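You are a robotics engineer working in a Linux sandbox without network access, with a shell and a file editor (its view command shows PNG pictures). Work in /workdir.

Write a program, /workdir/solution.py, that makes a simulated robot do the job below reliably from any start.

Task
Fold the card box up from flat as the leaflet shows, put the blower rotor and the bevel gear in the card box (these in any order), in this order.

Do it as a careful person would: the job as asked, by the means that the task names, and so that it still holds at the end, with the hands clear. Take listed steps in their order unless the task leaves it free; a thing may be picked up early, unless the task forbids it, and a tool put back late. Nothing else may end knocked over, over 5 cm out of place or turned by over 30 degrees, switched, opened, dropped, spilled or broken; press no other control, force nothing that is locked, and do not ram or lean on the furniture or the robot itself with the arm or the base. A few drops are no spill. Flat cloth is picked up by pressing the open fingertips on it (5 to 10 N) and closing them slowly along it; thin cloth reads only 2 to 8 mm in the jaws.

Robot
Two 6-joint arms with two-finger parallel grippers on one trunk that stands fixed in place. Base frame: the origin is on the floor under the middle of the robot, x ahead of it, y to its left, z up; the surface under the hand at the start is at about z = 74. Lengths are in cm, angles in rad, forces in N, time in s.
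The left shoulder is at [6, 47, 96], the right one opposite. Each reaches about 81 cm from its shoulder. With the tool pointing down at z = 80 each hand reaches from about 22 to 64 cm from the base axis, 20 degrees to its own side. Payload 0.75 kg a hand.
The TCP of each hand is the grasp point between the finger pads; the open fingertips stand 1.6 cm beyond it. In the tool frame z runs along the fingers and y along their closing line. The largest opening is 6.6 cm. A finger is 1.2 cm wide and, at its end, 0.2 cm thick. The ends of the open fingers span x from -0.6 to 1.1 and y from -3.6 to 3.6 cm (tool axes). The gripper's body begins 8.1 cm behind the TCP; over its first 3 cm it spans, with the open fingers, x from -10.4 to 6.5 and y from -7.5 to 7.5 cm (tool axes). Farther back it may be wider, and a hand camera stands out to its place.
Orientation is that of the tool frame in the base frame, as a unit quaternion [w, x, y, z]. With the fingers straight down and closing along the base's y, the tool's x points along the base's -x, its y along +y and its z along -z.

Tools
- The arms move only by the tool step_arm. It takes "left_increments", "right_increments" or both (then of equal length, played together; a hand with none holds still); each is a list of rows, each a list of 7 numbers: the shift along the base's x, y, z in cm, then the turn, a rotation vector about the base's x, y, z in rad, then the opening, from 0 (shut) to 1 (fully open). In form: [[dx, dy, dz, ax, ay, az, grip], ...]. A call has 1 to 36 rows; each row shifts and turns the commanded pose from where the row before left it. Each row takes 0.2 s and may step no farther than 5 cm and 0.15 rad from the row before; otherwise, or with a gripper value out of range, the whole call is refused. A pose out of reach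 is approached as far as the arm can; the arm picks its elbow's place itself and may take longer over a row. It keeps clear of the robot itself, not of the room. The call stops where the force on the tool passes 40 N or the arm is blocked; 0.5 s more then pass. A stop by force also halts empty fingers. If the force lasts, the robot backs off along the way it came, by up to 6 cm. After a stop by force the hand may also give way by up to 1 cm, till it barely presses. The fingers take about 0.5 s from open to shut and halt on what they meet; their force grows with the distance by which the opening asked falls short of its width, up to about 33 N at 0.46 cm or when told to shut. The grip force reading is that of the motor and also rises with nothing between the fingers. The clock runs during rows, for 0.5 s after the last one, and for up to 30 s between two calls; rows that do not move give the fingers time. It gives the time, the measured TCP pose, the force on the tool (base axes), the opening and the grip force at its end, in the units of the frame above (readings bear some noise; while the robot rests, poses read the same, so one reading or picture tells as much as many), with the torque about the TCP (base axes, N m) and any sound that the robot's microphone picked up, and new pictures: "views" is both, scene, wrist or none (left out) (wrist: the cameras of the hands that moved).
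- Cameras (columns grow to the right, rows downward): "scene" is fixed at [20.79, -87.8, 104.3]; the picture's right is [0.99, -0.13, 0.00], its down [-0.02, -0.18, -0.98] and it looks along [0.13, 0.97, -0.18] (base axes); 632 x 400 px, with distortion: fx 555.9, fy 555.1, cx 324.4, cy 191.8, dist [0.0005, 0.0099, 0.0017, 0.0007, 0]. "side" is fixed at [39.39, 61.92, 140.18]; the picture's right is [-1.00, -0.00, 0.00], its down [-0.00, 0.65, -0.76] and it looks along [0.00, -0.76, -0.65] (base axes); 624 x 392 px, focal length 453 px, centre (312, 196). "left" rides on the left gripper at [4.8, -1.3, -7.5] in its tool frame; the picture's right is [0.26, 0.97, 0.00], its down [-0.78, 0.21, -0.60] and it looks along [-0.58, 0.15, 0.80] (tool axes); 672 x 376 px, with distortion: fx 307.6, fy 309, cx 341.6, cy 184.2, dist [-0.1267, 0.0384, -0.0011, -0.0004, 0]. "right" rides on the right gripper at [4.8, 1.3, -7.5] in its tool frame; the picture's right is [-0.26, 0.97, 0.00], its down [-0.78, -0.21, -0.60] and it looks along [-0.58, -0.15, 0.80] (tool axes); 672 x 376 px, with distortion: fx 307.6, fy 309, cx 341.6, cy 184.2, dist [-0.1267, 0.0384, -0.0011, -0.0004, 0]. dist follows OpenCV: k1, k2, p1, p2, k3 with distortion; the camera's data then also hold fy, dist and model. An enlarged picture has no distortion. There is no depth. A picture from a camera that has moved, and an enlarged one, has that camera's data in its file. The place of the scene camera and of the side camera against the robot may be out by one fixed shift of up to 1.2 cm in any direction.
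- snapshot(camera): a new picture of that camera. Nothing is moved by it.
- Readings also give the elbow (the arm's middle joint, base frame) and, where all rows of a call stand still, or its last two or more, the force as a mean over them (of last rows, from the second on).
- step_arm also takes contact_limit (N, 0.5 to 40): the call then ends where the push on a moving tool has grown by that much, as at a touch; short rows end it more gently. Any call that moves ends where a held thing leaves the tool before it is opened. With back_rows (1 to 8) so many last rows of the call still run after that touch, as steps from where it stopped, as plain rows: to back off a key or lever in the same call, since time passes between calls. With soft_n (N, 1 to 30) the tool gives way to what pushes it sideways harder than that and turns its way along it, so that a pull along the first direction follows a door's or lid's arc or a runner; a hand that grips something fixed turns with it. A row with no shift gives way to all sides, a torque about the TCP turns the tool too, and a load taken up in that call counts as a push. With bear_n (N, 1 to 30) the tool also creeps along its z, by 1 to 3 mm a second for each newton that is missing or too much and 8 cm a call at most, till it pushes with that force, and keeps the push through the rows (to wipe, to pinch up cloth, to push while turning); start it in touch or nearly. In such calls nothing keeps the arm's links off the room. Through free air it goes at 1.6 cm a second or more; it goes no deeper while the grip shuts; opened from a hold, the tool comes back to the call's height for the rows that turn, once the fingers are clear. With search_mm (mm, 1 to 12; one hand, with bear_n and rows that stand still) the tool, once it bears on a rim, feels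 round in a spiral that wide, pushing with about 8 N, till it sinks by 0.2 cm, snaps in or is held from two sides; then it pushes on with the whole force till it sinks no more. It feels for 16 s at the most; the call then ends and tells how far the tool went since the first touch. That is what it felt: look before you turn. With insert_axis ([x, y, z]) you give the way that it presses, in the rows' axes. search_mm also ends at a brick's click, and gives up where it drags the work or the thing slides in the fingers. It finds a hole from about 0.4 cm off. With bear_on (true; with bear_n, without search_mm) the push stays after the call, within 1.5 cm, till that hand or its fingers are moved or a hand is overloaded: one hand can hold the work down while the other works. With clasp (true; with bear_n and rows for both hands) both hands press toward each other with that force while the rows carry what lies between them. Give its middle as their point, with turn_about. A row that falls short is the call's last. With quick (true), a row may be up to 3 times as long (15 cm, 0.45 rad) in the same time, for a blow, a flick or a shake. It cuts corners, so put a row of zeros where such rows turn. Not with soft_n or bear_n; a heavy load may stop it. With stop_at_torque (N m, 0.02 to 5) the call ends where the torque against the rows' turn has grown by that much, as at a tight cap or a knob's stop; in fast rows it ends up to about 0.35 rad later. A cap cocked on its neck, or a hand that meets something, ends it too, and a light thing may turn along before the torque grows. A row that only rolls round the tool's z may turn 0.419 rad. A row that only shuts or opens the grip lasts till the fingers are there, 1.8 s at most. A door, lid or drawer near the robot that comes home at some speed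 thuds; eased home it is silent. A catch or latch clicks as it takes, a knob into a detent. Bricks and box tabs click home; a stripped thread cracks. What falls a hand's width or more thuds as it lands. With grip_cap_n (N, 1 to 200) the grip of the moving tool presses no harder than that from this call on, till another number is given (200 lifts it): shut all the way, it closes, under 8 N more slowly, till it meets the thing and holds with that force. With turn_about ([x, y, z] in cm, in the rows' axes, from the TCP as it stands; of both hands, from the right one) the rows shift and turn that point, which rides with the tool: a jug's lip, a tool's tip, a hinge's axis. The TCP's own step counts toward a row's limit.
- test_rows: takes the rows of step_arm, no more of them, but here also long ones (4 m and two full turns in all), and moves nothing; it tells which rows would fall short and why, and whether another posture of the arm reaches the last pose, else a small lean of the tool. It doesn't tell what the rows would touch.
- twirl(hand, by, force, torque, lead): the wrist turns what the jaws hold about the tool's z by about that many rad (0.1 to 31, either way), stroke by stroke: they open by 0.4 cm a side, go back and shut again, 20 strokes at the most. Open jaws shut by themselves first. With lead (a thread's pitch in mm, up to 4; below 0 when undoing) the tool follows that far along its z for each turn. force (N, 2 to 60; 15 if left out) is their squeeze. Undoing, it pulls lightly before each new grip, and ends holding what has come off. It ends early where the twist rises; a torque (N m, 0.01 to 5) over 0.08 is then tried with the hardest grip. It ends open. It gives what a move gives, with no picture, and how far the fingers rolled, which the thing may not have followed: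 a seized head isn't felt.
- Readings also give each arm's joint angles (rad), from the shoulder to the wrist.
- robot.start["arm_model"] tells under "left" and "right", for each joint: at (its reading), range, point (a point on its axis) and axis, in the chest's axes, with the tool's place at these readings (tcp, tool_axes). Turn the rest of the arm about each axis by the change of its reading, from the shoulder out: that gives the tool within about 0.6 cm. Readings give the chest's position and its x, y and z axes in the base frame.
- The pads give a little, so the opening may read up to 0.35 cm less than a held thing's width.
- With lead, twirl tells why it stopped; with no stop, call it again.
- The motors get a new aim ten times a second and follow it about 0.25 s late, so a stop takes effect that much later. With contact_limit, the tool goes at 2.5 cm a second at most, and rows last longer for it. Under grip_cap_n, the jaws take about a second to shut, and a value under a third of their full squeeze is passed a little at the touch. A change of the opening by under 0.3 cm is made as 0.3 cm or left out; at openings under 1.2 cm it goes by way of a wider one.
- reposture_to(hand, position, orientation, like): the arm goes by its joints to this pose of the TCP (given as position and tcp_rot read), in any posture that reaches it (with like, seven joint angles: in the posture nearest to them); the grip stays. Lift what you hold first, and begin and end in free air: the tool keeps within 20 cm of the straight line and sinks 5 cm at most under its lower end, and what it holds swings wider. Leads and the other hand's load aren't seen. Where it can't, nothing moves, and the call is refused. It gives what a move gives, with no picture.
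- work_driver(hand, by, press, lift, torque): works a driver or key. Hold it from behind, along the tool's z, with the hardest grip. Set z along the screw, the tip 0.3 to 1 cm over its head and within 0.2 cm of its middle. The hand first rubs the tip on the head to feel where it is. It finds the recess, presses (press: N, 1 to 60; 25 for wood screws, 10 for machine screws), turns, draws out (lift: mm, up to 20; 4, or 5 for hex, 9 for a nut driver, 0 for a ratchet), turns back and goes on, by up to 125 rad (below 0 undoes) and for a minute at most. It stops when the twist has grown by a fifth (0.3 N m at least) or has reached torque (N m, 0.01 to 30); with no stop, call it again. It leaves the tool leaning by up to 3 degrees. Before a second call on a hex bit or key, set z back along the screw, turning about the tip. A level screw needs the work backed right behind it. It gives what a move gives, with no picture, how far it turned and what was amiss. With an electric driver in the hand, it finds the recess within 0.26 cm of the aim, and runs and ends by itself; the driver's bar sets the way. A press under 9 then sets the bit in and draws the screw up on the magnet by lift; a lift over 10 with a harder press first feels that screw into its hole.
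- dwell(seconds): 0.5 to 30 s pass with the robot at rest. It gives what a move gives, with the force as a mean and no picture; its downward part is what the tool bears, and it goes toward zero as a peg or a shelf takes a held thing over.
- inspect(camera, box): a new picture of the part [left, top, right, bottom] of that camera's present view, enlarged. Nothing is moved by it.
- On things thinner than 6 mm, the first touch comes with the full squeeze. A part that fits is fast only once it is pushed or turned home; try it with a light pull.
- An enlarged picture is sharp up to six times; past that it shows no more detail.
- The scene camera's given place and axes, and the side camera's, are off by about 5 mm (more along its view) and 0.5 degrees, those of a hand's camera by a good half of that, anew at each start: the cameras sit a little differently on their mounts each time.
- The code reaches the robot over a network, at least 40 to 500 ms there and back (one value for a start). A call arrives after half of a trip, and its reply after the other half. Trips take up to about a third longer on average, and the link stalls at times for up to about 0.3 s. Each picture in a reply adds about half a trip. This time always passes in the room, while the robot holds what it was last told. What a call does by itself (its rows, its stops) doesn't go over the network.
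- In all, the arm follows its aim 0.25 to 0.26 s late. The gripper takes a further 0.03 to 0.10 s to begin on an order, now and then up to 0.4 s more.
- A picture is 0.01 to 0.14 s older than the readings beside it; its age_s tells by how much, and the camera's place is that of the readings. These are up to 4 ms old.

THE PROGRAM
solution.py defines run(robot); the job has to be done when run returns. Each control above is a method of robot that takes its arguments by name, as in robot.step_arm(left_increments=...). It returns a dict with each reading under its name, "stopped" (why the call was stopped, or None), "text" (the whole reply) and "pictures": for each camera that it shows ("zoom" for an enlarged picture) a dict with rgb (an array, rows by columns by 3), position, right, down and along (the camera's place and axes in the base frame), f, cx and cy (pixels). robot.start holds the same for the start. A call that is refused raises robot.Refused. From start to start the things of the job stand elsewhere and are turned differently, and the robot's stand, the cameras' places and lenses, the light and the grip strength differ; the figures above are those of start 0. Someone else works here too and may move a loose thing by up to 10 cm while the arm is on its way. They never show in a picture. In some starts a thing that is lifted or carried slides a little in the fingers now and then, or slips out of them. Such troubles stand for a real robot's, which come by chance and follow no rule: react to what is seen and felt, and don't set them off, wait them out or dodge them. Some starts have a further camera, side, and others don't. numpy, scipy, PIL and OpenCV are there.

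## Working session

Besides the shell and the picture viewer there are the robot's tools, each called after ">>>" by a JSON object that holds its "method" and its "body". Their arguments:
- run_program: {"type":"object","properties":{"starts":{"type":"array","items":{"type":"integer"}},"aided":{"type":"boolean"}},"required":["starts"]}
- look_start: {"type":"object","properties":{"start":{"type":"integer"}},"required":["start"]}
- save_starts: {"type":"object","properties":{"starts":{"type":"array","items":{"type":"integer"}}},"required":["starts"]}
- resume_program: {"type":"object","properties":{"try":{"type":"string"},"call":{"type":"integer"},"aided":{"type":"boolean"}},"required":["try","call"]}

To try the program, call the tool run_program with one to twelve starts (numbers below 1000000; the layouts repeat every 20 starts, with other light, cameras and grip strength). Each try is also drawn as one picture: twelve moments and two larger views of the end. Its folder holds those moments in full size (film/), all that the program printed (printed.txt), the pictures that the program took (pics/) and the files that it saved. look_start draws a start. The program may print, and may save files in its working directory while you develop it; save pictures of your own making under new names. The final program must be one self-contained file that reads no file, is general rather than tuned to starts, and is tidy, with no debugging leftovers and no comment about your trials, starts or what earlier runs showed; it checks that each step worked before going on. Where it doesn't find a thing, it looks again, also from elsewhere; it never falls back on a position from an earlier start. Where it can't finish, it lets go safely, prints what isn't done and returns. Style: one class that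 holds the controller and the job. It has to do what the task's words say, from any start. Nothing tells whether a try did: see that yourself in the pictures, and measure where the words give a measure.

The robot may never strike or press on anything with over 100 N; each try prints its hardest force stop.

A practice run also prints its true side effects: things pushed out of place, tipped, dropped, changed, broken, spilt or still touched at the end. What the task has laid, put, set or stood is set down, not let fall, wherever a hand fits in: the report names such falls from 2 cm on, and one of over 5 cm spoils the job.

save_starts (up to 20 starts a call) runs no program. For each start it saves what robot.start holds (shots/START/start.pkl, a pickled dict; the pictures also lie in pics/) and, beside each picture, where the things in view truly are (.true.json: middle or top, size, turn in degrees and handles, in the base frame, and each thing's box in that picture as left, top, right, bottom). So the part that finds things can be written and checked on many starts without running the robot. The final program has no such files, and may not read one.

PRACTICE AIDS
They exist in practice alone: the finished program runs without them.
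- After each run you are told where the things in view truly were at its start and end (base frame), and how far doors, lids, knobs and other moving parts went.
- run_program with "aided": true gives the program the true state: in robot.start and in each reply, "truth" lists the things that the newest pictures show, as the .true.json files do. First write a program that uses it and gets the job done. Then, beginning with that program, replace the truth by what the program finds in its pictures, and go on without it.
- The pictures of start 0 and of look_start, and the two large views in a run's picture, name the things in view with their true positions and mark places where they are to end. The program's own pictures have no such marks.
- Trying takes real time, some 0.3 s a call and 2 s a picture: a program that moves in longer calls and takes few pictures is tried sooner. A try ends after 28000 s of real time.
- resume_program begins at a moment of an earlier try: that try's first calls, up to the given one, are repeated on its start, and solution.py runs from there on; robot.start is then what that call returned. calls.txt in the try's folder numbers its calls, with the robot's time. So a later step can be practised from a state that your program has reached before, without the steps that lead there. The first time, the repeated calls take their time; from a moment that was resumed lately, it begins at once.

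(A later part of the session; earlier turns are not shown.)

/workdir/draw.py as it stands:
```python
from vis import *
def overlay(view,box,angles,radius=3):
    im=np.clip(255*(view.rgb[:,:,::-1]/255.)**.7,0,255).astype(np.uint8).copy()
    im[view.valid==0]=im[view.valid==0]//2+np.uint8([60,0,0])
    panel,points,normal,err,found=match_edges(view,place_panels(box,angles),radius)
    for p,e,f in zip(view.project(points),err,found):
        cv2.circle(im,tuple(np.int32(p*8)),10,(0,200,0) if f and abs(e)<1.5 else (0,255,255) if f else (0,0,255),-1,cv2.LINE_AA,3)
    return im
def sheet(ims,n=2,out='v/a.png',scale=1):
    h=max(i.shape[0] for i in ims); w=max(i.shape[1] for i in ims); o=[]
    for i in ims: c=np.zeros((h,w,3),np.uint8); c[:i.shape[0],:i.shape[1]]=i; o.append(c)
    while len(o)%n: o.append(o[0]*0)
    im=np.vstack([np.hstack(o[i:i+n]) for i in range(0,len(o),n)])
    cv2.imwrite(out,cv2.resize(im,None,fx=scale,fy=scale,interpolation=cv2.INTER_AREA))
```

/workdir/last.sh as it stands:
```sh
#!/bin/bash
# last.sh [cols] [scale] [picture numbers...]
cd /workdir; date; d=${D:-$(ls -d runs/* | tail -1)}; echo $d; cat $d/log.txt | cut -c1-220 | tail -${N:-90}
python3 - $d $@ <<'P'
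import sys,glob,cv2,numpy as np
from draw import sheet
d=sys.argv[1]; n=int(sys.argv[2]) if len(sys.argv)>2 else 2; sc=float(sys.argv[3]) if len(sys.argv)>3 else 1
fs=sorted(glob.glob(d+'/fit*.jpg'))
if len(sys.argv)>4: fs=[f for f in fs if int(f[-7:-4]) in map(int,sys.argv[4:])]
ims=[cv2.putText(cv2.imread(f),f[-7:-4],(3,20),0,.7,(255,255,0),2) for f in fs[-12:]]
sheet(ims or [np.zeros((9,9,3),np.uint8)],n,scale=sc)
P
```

```bash
cd /workdir; N=120 ./last.sh 3 .7
```

```text
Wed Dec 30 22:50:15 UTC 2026
runs/040_start6
 look1 l 0.94 133 box [41.64  8.88 -2.05] d [ 0.04  0.07 -0.37] w [ 3.   0.1 -0.4] 
axes right (-90, -0.0, -28)
press t12 r [ 0.84 -9.52 -0.16] lean 1.3 -27.1 F [ -9. -11.  26.] op 0.0/21 |  box[41.9  9.5 -3. ] t0
axes left (90, -14, 6)
 look2 l 0.95 72 box [41.19  8.92 -2.24] d [ 0.12  0.06 -0.35] w [ 3.7 -0.5 -0.5] 
down r 6.84 z 0.05 [-2.  1.  9.] [-6. -8. 25.] wall 0.0 [41.9  9.5 -3. ]
 r 6.77 z 0.05 [-10.   4.  10.] [-3. -8. 24.] wall 0.0 [41.9  9.5 -3. ]
 r 6.40 z 0.06 [-10.   4.   7.] [-3. -8. 24.] wall 0.0 [41.9  9.5 -3. ]
 r 6.07 z 0.07 [-10.   3.   9.] [-3. -9. 24.] wall -0.0 [41.9  9.5 -3. ]
 r 6.05 z 0.07 [-10.   5.   8.] [ -2. -10.  25.] wall -0.0 [41.9  9.5 -3. ]
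 r 6.04 z 0.06 [-13.   9.   8.] [-2. -8. 24.] wall -0.0 [41.9  9.5 -3. ]
 r 6.03 z 0.07 [-13.   8.   8.] [-2. -8. 24.] wall -0.0 [41.9  9.5 -3. ]
 r 6.02 z 0.07 [-13.  10.   7.] [-2. -8. 25.] wall -0.0 [41.9  9.5 -3. ]
 r 6.01 z 0.10 [-11.   6.  -0.] [ 0. -7. 26.] wall -0.0 [41.9  9.5 -3. ]
 r 6.01 z 0.11 [-7. -0. -3.] [ 0. -7. 24.] wall 0.0 [41.9  9.5 -3. ]
 r 6.01 z 0.10 [-9.  3. -3.] [ 1. -7. 24.] wall 0.1 [41.9  9.5 -3. ]
 r 6.01 z 0.12 [-8.  3. -4.] [ 0. -6. 24.] wall 0.3 [41.9  9.5 -3. ]
 r 5.97 z 0.29 [-8.  1. -5.] [ 2. -6. 23.] wall 1.7 [42.   9.5 -3. ]
 r 5.93 z 0.60 [-8.  0. -6.] [ 1. -6. 23.] wall 4.8 [42.   9.5 -3. ]
axes left (90, -14, 6)
 look3 l 0.96 72 box [41.34  9.02 -2.03] d [ 0.09  0.04 -0.41] w [ 3.6 -0.6 -0.5] 
down r 6.67 z -0.01 [-2.  4. 12.] [-5. -8. 26.] wall 0.7 [42.1  9.6 -3. ]
one r 6.08 z 0.31 [-8.  1. -6.] [ 3. -3. 24.] wall 3.0 [42.1  9.6 -3. ]
axes left (90, -14, 6)
 look4 l 0.97 73 box [41.39  9.03 -2.01] d [ 0.09  0.04 -0.44] w [ 3.5 -0.8 -0.5] 
down r 6.69 z -0.03 [ 0. -2.  8.] [-3. -5. 24.] wall 0.9 [42.1  9.6 -3. ]
one r 6.08 z 0.39 [-9.  1. -6.] [ 4. -3. 24.] wall 4.4 [42.1  9.6 -3. ]
axes left (60, 14, 16)
  # ['left hand out of reach, approached as far as the arm can: row 9 (row 9: joint 2 at its end (1 is at the shoulder); short by 1.6 cm and 0.052 rad)']
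 look5 l 0.69 65 box [43.83  7.82 -2.18] d [-0.36  0.26 -1.13] w [ 2.6  0.2 -0.5] 
  # ['left hand out of reach, approached as far as the arm can: row 1 (row 1: joint 2 at its end (1 is at the shoulder); short by 2.9 cm and 0.035 rad)']
  # ['left hand out of reach, approached as far as the arm can: row 1 (row 1: joint 2 at its end (1 is at the shoulder); short by 2.8 cm and 0.052 rad)', 'stopped in row 1 (left hand): the force on the tool passed its li
  # ['left hand out of reach, approached as far as the arm can: row 1 (row 1: the arm is stretched; short by 1.9 cm and 0.017 rad)']
  # ['left hand out of reach, approached as far as the arm can: row 1 (row 1: the arm is stretched; short by 2.0 cm and 0.017 rad)', 'stopped in row 2 (left hand): the force on the tool passed its limit at 40 N (the read
down r 2.80 z 14.18 [-31.  22.  -5.] [-1. -2.  0.] wall 0.0 [42.1  9.7 -3. ]
  # ['left hand out of reach, approached as far as the arm can: row 1 (row 1: the arm is stretched; short by 1.4 cm and 0.017 rad)']
 r 2.77 z 14.19 [-30.  22.  -5.] [-0.  0. -1.] wall 0.0 [42.2  9.7 -3. ]
  # ['left hand out of reach, approached as far as the arm can: row 1 (row 1: the arm is stretched; short by 1.2 cm and 0.035 rad)', 'stopped in row 2 (left hand): the force on the tool passed its limit at 40 N (the read
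 r 2.64 z 13.51 [ 5. -2. -1.] [-1. -1.  2.] wall 0.0 [42.2  9.6 -3. ]
  # ['left hand out of reach, approached as far as the arm can: row 1 (row 1: the arm is stretched; short by 0.7 cm and 0.035 rad)']
 r 2.31 z 14.11 [-25.  17.  -2.] [3. 4. 3.] wall 0.0 [42.2  9.6 -3. ]
  # ['left hand out of reach, approached as far as the arm can: row 1 (row 1: the arm is stretched; short by 1.0 cm and 0.035 rad)', 'stopped in row 1 (left hand): the force on the tool passed its limit at 40 N (the read
 r 2.03 z 14.01 [-13.  10.  -1.] [-2. -2.  1.] wall 0.0 [42.2  9.6 -3. ]
  # ['left hand out of reach, approached as far as the arm can: row 1 (row 1: the arm is stretched; short by 1.2 cm and 0.017 rad)']
 r 1.71 z 14.01 [-31.  22.  -4.] [0. 1. 4.] wall 0.0 [42.2  9.6 -3. ]
  # ['left hand out of reach, approached as far as the arm can: row 1 (row 1: the arm is stretched; short by 1.3 cm and 0.035 rad)']
 r 1.70 z 14.02 [-31.  21.  -3.] [ 3.  6. 11.] wall 0.0 [42.2  9.6 -3. ]
  # ['left hand out of reach, approached as far as the arm can: row 1 (row 1: the arm is stretched; short by 1.4 cm and 0.035 rad)']
 r 1.71 z 14.03 [-31.  22.  -3.] [ 0.  6. 13.] wall 0.0 [42.2  9.6 -3. ]
  # ['left hand out of reach, approached as far as the arm can: row 1 (row 1: the arm is stretched; short by 1.4 cm and 0.035 rad)']
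 r 1.69 z 14.03 [-30.  20.  -3.] [ 0.  7. 19.] wall 0.0 [42.2  9.6 -3. ]
  # ['left hand out of reach, approached as far as the arm can: row 1 (row 1: the arm is stretched; short by 1.4 cm and 0.035 rad)']
 r 1.69 z 14.03 [-30.  21.  -3.] [-0. 10. 27.] wall 0.0 [42.2  9.6 -3. ]
  # ['left hand out of reach, approached as far as the arm can: row 1 (row 1: the arm is stretched; short by 1.4 cm and 0.035 rad)']
 r 1.84 z 13.99 [-24.  16.  -3.] [-2.  8. 33.] wall 0.0 [42.2  9.5 -3. ]
  # ['left hand out of reach, approached as far as the arm can: row 1 (row 1: the arm is stretched; short by 1.3 cm and 0.035 rad)']
 r 1.78 z 14.00 [-28.  19.  -4.] [-6.  5. 37.] wall 0.0 [42.2  9.5 -3. ]
  # ['left hand out of reach, approached as far as the arm can: row 1 (row 1: the arm is stretched; short by 1.5 cm and 0.017 rad)', 'stopped in row 2 (right hand): the force on the tool passed its limit at 44 N (the rea
 r 1.88 z 13.73 [ 5. -3.  1.] [ 2.  3. -0.] wall 0.0 [42.2  9.5 -3. ]
  # ['left hand out of reach, approached as far as the arm can: row 1 (row 1: the arm is stretched; short by 1.7 cm and 0.017 rad)']
 r 1.43 z 13.97 [-30.  21.  -4.] [2. 5. 6.] wall 0.0 [42.2  9.5 -3. ]
  # ['left hand out of reach, approached as far as the arm can: row 1 (row 1: the arm is stretched; short by 1.9 cm and 0.017 rad)', 'stopped in row 2 (left hand): the force on the tool passed its limit at 40 N (the read
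axes left (60, 14, 16)
  # ['left hand out of reach, approached as far as the arm can: row 3 (row 3: the arm is stretched; short by 2.4 cm and 0.017 rad)']
 look6 l 0.99 149 box [42.43  8.38 -3.19] d [-0.11  0.16 -0.84] w [ 3.4 -0.  -0.2] 
  # ['left hand out of reach, approached as far as the arm can: row 1 (row 1: the arm is stretched; short by 1.6 cm and 0.0 rad)']
  # ['left hand out of reach, approached as far as the arm can: row 1 (row 1: joint 2 at its end (1 is at the shoulder); short by 2.2 cm and 0.017 rad)', 'stopped in row 2 (left hand): the force on the tool passed its li
  # ['left hand out of reach, approached as far as the arm can: row 1 (row 1: the arm is stretched; short by 1.7 cm and 0.017 rad)']
  # ['left hand out of reach, approached as far as the arm can: row 1 (row 1: joint 2 at its end (1 is at the shoulder); short by 1.9 cm and 0.017 rad)']
down r 3.33 z 14.30 [-29.  19.   3.] [-0. -0.  0.] wall 0.0 [42.2  9.5 -3. ]
  # ['left hand out of reach, approached as far as the arm can: row 1 (row 1: the arm is stretched; short by 1.4 cm and 0.035 rad)']
one r 3.36 z 13.89 [ 4. -3. -0.] [ 1. -1. -0.] wall 0.0 [42.2  9.5 -3. ]
  # ['left hand out of reach, approached as far as the arm can: row 2 (row 2: the arm is stretched; short by 3.1 cm and 0.017 rad)', 'stopped in row 3 (left hand): the force on the tool passed its limit at 40 N (the read
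axes left (60, 14, 16)
  # ['left hand out of reach, approached as far as the arm can: row 3 (row 3: the arm is stretched; short by 1.8 cm and 0.017 rad)', 'stopped in row 4 (left hand): the force on the tool passed its limit at 40 N (the read
 look7 l 0.84 114 box [43.22  8.17 -2.83] d [-0.25  0.2  -1.87] w [ 3.  -0.8 -0.3] 
  # ['left hand out of reach, approached as far as the arm can: row 1 (row 1: the arm is stretched; short by 1.0 cm and 0.0 rad)']
  # ['left hand out of reach, approached as far as the arm can: row 1 (row 1: the arm is stretched; short by 2.0 cm and 0.017 rad)', 'stopped in row 2 (left hand): the force on the tool passed its limit at 40 N (the read
  # ['left hand out of reach, approached as far as the arm can: row 1 (row 1: the arm is stretched; short by 1.7 cm and 0.017 rad)']
  # ['left hand out of reach, approached as far as the arm can: row 1 (row 1: the arm is stretched; short by 1.8 cm and 0.017 rad)', 'stopped in row 2 (left hand): the force on the tool passed its limit at 40 N (the read
down r 2.24 z 13.16 [-7.  4. -2.] [ 0.  1. -0.] wall 0.0 [42.2  9.5 -3. ]
  # ['left hand out of reach, approached as far as the arm can: row 1 (row 1: the arm is stretched; short by 2.1 cm and 0.017 rad)']
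one r 1.99 z 12.10 [-6.  4. -3.] [ 2.  2. -1.] wall 0.0 [42.2  9.5 -3. ]
  # ['left hand out of reach, approached as far as the arm can: row 1 (row 1: the arm is stretched; short by 2.3 cm and 0.017 rad)']
```

```bash
cd /workdir && ls && cat vis.py
```

```text
__pycache__
cal.py
cal2.py
cal3.py
cat.py
ctl.py
ctl_old.py
dbg.py
draw.py
e1.py
e10.py
e11.py
e12.py
e13.py
e14.py
e15.py
e16.py
e17.py
e2.py
e3.py
e4.py
e5.py
e6.py
e7.py
e8.py
e9.py
fing.py
job.py
kin.py
last.sh
lay.py
lib.py
mk.sh
mont.py
off.py
pics
rect.py
runs
shots
solution.py
start0
t1.py
t2.py
t3.py
v
vis.py
import itertools
import math

import cv2
import numpy as np
from scipy.ndimage import map_coordinates
from scipy.spatial.transform import Rotation

TABLE = 74.0
HALF_CARD = 0.15
TIP = np.array([0.37, 0.0, 1.6])
OPEN = 6.6
HANDS = ("left", "right")
EX, EY, EZ = np.eye(3)


def turn(axis, degrees):
    return Rotation.from_rotvec(np.multiply(axis, math.radians(degrees))).as_matrix()


def rotvec(matrix):
    return Rotation.from_matrix(matrix).as_rotvec()


def from_rotvec(vector):
    return Rotation.from_rotvec(vector).as_matrix()


def from_quaternion(q):
    return Rotation.from_quat([q[1], q[2], q[3], q[0]]).as_matrix()


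def unit(v):
    v = np.asarray(v, float)
    return v / np.maximum(np.linalg.norm(v, axis=-1, keepdims=True), 1e-9)


# ---- The blank. Its frame: x across, y along, z up from the table. ----

def wall(side):
    return 1 + (side > 0)


def ear(side, end):
    return 3 + 2 * (side > 0) + (end > 0)


def outer(end):
    return 7 + 3 * (end > 0)


def build_panels():
    """Each panel: parent, hinge point, hinge axis, convex outline, which edges are cut."""
    panels = [None] * 13

    def add(index, parent, pivot, axis, outline, cut, sx=1, sy=1):
        points = np.array([(x * sx, y * sy, HALF_CARD) for x, y in outline])
        panels[index] = (parent, np.array([*pivot, HALF_CARD]), np.array(axis, float), points, cut)

    add(0, -1, (0, 0), EZ, [(-6.65, -10.8), (6.65, -10.8), (6.65, 10.8), (-6.65, 10.8)], ())
    for s in (-1, 1):
        add(wall(s), 0, (6.65 * s, 0), -s * EY, [(6.65, -10.5), (12.9, -10.5), (12.9, 10.5), (6.65, 10.5)], (1,), s)
        for e in (-1, 1):
            outline = [(6.95, 10.5), (12.72, 10.5), (12.45, 14.2), (11.15, 16.63), (7.3, 16.63), (6.95, 16.3)]
            add(ear(s, e), wall(s), (0, 10.5 * e), e * EX, outline, (1, 2, 3, 4, 5), s, e)
        strips = ((10.8, 17.1, 6.73, 6.73), (17.1, 17.8, 6.33, 6.3), (17.8, 23.77, 6.3, 6.02))
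        for k, (near, far, w0, w1) in enumerate(strips):
            add(outer(s) + k, outer(s) + k - 1 if k else 0, (0, near * s), s * EX,
                [(-w0, near), (w0, near), (w1, far), (-w1, far)], (1, 2, 3) if k == 2 else (1, 3), 1, s)
    return panels


PANELS = build_panels()
SLOTS = [np.array([3.47 * s, 10.155 * e]) for s in (-1, 1) for e in (-1, 1)]
SLOT_HALF = np.array([1.39, 0.225])


def build_outline():
    """Bounding planes of every panel, and points spread along all their edges."""
    planes, rim = [], []
    for index, (_, _, _, points, cut) in enumerate(PANELS):
        rows = [(*EZ, 2 * HALF_CARD, 1), (*-EZ, 0, 1)]
        for k, (a, b) in enumerate(zip(points, np.roll(points, -1, 0))):
            along = unit(b - a)
            out = np.cross(along, EZ)
            out *= np.sign(out @ (a - points.mean(0)))
            rows.append((*out, out @ a + (0 if k in cut else 0.1), 2 if k in cut else 1))
            count = int(np.linalg.norm(b - a) / 0.55)
            for t in (np.arange(count) + 0.5) / max(count, 1):
                p = a + (b - a) * t
                if not (abs(p[1]) > 23.7 and 1.9 < abs(p[0]) < 5):
                    rim += [(index, *(p + face * HALF_CARD * EZ), *along) for face in (-1, 1)]
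        planes.append(np.array(rows))
    for slot in SLOTS:
        for s in (-1, 1):
            rim += [(0, slot[0] + x, slot[1] + s * SLOT_HALF[1], 2 * HALF_CARD, *EX) for x in (-0.9, -0.3, 0.3, 0.9)]
            rim.append((0, slot[0] + s * SLOT_HALF[0], slot[1], 2 * HALF_CARD, *EY))
    rim = np.array(rim)
    return planes, rim[:, 0].astype(int), rim[:, 1:4], rim[:, 4:]


PLANES, RIM_PANEL, RIM_POINT, RIM_ALONG = build_outline()
CARRIES = np.eye(13, dtype=bool)
for _child in range(1, 13):
    CARRIES[:, _child] |= CARRIES[:, PANELS[_child][0]]


def place_panels(box, angles):
    """Rotation and shift of each panel for a box pose (x, y, heading) and hinge angles, in degrees."""
    rotations, shifts = [turn(EZ, box[2])], [np.array([box[0], box[1], TABLE])]
    for (parent, pivot, axis, _, _), angle in zip(PANELS[1:], angles[1:]):
        r = turn(axis, angle)
        shifts.append(shifts[parent] + rotations[parent] @ (pivot - r @ pivot))
        rotations.append(rotations[parent] @ r)
    return np.array(rotations), np.array(shifts)


def cast(placed, eye, rays):
    """What each ray meets first (0 nothing, 1 a card face, 2 a cut edge), and how far along it."""
    label, depth = np.zeros(len(rays), int), np.full(len(rays), np.inf)
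    for index, (r, t, planes) in enumerate(zip(*placed, PLANES)):
        start, way = (eye - t) @ r, rays @ r
        slope = way @ planes[:, :3].T
        reach = (planes[:, 3] - planes[:, :3] @ start) / np.where(abs(slope) < 1e-9, 1e-9, slope)
        entries = np.where(slope < 0, reach, -np.inf)
        enter, leave = entries.max(1), np.where(slope >= 0, reach, np.inf).min(1)
        hit = (enter < leave) & (enter > 0) & (enter < depth)
        if index == 0:
            spot = (start + way * np.where(hit, enter, 0)[:, None])[:, :2]
            hit &= ~(abs(abs(spot) - SLOTS[-1]) < SLOT_HALF).all(1)
        label[hit], depth[hit] = planes[entries.argmax(1), 4][hit], enter[hit]
    return label, depth


# ---- Pictures ----

def finger_edges(opening):
    edges = []
    for s in (-1, 1):
        y = s * opening / 2
        edges += [((-0.12, y, 1.6), (0.86, y, 1.6)), ((-0.12, y, 1.6), (-1.27, y + 0.28 * s, -1.9)),
                  ((0.86, y + 0.08 * s, 1.6), (1.49, y + 1.31 * s, -1.4))]
    return np.array(edges)


def sample(image, points):
    return map_coordinates(image, [points[..., 1], points[..., 0]], order=1, mode="nearest")


class View:
    """An undistorted picture with its camera."""

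    def __init__(self, picture):
        self.K = np.array([[picture["f"], 0, picture["cx"]],
                           [0, picture.get("fy", picture["f"]), picture["cy"]], [0, 0, 1.0]])
        rgb = np.ascontiguousarray(picture["rgb"], np.uint8)
        if picture.get("dist") is not None:
            rgb = cv2.undistort(rgb, self.K, np.array(picture["dist"], float))
        self.rgb = cv2.GaussianBlur(rgb.astype(np.float32), (0, 0), 0.7)
        self.eye = np.array(picture["position"], float)
        u, _, vt = np.linalg.svd(np.c_[picture["right"], picture["down"], picture["along"]])
        self.axes = u @ vt
        self.pivot, self.hand = self.eye, None
        self.valid = np.zeros(rgb.shape[:2], np.uint8)
        self.valid[2:-2, 2:-2] = 1
        red, green, blue = self.rgb.transpose(2, 0, 1)
        self.warm = np.maximum(red - blue, 0)
        self.tint = (red - blue) / (red + blue + 12)
        self.light = self.rgb.mean(2)
        self.card = (self.tint > 0.19) & (red > 45) & (green > 0.62 * red) & (green < 0.95 * red)
        self.bare = (self.tint < 0.16) & (self.light > 50)

    def project(self, points):
        q = (points - self.eye) @ self.axes @ self.K.T
        return q[..., :2] / np.maximum(q[..., 2:], 1e-3)

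    def rays(self, pixels):
        return np.concatenate([pixels, np.ones_like(pixels[..., :1])], -1) @ (self.axes @ np.linalg.inv(self.K)).T

    def usable(self, pixels):
        u, v = np.round(np.clip(pixels, -1, 1e4)).astype(int).T
        height, width = self.valid.shape
        return self.valid[np.clip(v, 0, height - 1), np.clip(u, 0, width - 1)].T > 0

    def shift(self, offset, rotation):
        r = from_rotvec(rotation)
        self.eye, self.axes = self.pivot + offset + r @ (self.eye - self.pivot), r @ self.axes
        self.pivot = self.pivot + offset

    def mount(self, hand, position, rotation, eye, axes, opening):
        """Put the camera on a hand at this pose, and blank out that hand's fingers."""
        self.eye, self.axes = eye, axes
        for s in (-1, 1):
            corners = [(x, s * (opening / 2 + y), z) for x, y, z in
                       ((-0.2, 0, 1.65), (0.95, 0, 1.65), (0.95, 0.2, 1.65), (-2.2, 0.2, -4.5), (2.25, 0.2, -4.5),
                        (2.25, 2.75, -4.5), (1.6, 1.5, -1.4), (0, 4.5, -4.5), (-2.4, 0.2, -7), (1.5, 0.2, -7), (1, 5, -7))]
            hull = cv2.convexHull(np.int32(np.clip(self.project(np.array(corners)), -5000, 5000)))
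            cv2.fillConvexPoly(self.valid, hull, 0)
            cv2.polylines(self.valid, [hull], True, 0, 5)
        self.hand, self.pivot = hand, position + rotation @ TIP
        self.eye, self.axes = position + rotation @ eye, rotation @ axes


def find_mount(view, eye, axes, opening):
    """The hand camera's true place in the tool frame, from where the fingertips show."""
    light = cv2.GaussianBlur(np.minimum(view.rgb.max(2), 110), (0, 0), 0.7)
    grid = np.array(list(itertools.product(range(-6, 7), repeat=3)))
    for step in (0.12, 0.025):
        eyes = eye + grid * step
        q = (finger_edges(opening) - eyes[:, None, None]) @ axes @ view.K.T
        q = q[..., :2] / q[..., 2:]
        a, b = q[:, :, 0], q[:, :, 1]
        normal = unit((b - a)[..., ::-1] * [1, -1])
        middle = q.reshape(len(eyes), 2, 6, 2).mean(2).repeat(3, 1)
        normal = 1.2 * (normal * np.sign((((a + b) / 2 - middle) * normal).sum(-1, keepdims=True)))[:, :, None]
        points = a[:, :, None] + (b - a)[:, :, None] * np.linspace(0.1, 0.9, 8)[:, None]
        eye = eyes[(sample(light, points + normal) - sample(light, points - normal)).mean((1, 2)).argmax()]
    return eye


def match_edges(view, placed, radius):
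    """Pair the model's visible card borders with borders in the picture, up to `radius` pixels away."""
    r, t = placed[0][RIM_PANEL], placed[1][RIM_PANEL]
    points = np.einsum("nij,nj->ni", r, RIM_POINT) + t
    pixels = view.project(points)
    along = unit(view.project(points + 0.05 * np.einsum("nij,nj->ni", r, RIM_ALONG)) - pixels)
    keep = np.flatnonzero(view.usable(pixels) & ((points - view.eye) @ view.axes[:, 2] > 3))
    points, pixels, along = points[keep], pixels[keep], along[keep]
    normal = along[:, ::-1] * [1, -1]
    seen = cast(placed, view.eye, points - view.eye)[1] > 1 - 0.25 / np.linalg.norm(points - view.eye, axis=1)
    sides = np.array([cast(placed, view.eye, view.rays(pixels + d * normal))[0] == 1 for d in (-2, -0.4, 0.4, 1.1, 2, -1.1)])
    ahead, behind = sides[[2, 3, 4]], sides[[1, 5, 0]]
    forward, backward = behind.all(0) & ~ahead[:2].any(0), ahead.all(0) & ~behind[:2].any(0)
    normal[backward] *= -1
    chosen = seen & (forward | backward)
    keep, points, pixels, along, normal = keep[chosen], points[chosen], pixels[chosen], along[chosen], normal[chosen]
    steps = np.arange(-radius - 3, radius + 3.1, 0.5)
    line = pixels[:, None] + normal[:, None] * steps[:, None]
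    warm, tint = (sum(sample(image, line + k * along[:, None]) for k in (-2, 0, 2)) / 3 for image in (view.warm, view.tint))
    inside, beyond = (warm[:, 2:-10] + warm[:, 4:-8]) / 2, (warm[:, 8:-4] + warm[:, 9:-3]) / 2
    usable = view.usable(line)
    strength = (inside - beyond) / (inside + beyond + 15) * (tint[:, 2:-10] > 0.18) * usable[:, :-12] * usable[:, 12:]
    steps = steps[6:-6]
    slope = (warm[:, 5:-7] - warm[:, 7:-5]) / (inside + beyond + 15)
    score = np.where(strength > 0.12, np.minimum(strength, 0.3) + slope, 0) * np.exp(-0.5 * (steps / radius) ** 2)
    best = score.argmax(1) if len(score) else np.zeros(0, int)
    found = score[np.arange(len(best)), best] > 0
    return RIM_PANEL[keep], points, normal, steps[best], found


def fit_box(views, box, angles, box_sd, angle_sd, view_sd, radii=(16, 10, 6, 4, 3)):
    """Refine box pose, hinge angles and camera poses from the card's borders. The views are shifted in place.

    Returns the pose, the angles, the angles' uncertainty, the share of borders that fit and their number.
    """
    box, angles = np.array(box, float), np.array(angles, float)
    sd = np.concatenate([box_sd, angle_sd[1:]] + [np.repeat(s, 3) for s in view_sd]).astype(float)
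    moved = np.zeros(len(sd))
    for radius in radii:
        placed = place_panels(box, angles)
        jacobians, errors, expected = [], [], 0
        for k, view in enumerate(views):
            panel, points, normal, error, found = match_edges(view, placed, radius)
            expected += len(found)
            panel, points, normal, error = panel[found], points[found], normal[found], error[found]
            pixels = view.project(points)
            pull = np.stack([((view.project(points + 0.01 * e) - pixels) * normal).sum(1) / 0.01 for e in np.eye(3)], 1)
            jacobian = np.zeros((len(points), len(sd)))
            jacobian[:, :2] = pull[:, :2]
            for j, (_, pivot, axis, _, _) in enumerate(PANELS):
                lever = points - (placed[0][j] @ pivot + placed[1][j])
                jacobian[:, 2 + j] = np.cross(lever, pull) @ (placed[0][j] @ axis) * CARRIES[j, panel] * math.radians(1)
            jacobian[:, 15 + 6 * k:21 + 6 * k] = -np.c_[pull, np.cross(points - view.pivot, pull) * math.radians(1)]
            jacobians.append(jacobian * sd)
            errors.append(error)
        jacobian, error = np.vstack(jacobians), np.concatenate(errors)
        step = np.zeros(len(sd))
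        for scale in (radius, radius / 2, radius / 3.5, radius / 3.5):
            weight = 1 / (1 + ((error - jacobian @ step) / scale) ** 2) ** 2 / (3 + radius / 2)
            normal_matrix = jacobian.T @ (jacobian * weight[:, None]) + np.eye(len(sd))
            step = np.linalg.solve(normal_matrix, jacobian.T @ (weight * error) - moved)
        moved += step
        change = step * sd
        box += change[:3]
        angles[1:] += change[3:15]
        for k, view in enumerate(views):
            view.shift(change[15 + 6 * k:18 + 6 * k], np.radians(change[18 + 6 * k:21 + 6 * k]))
    good = int((abs(error - jacobian @ step) < 1.5).sum())
    spread = np.sqrt(np.diag(np.linalg.inv(normal_matrix))) * sd
    return box, angles, spread[2:15], good / max(expected, 1), good
```

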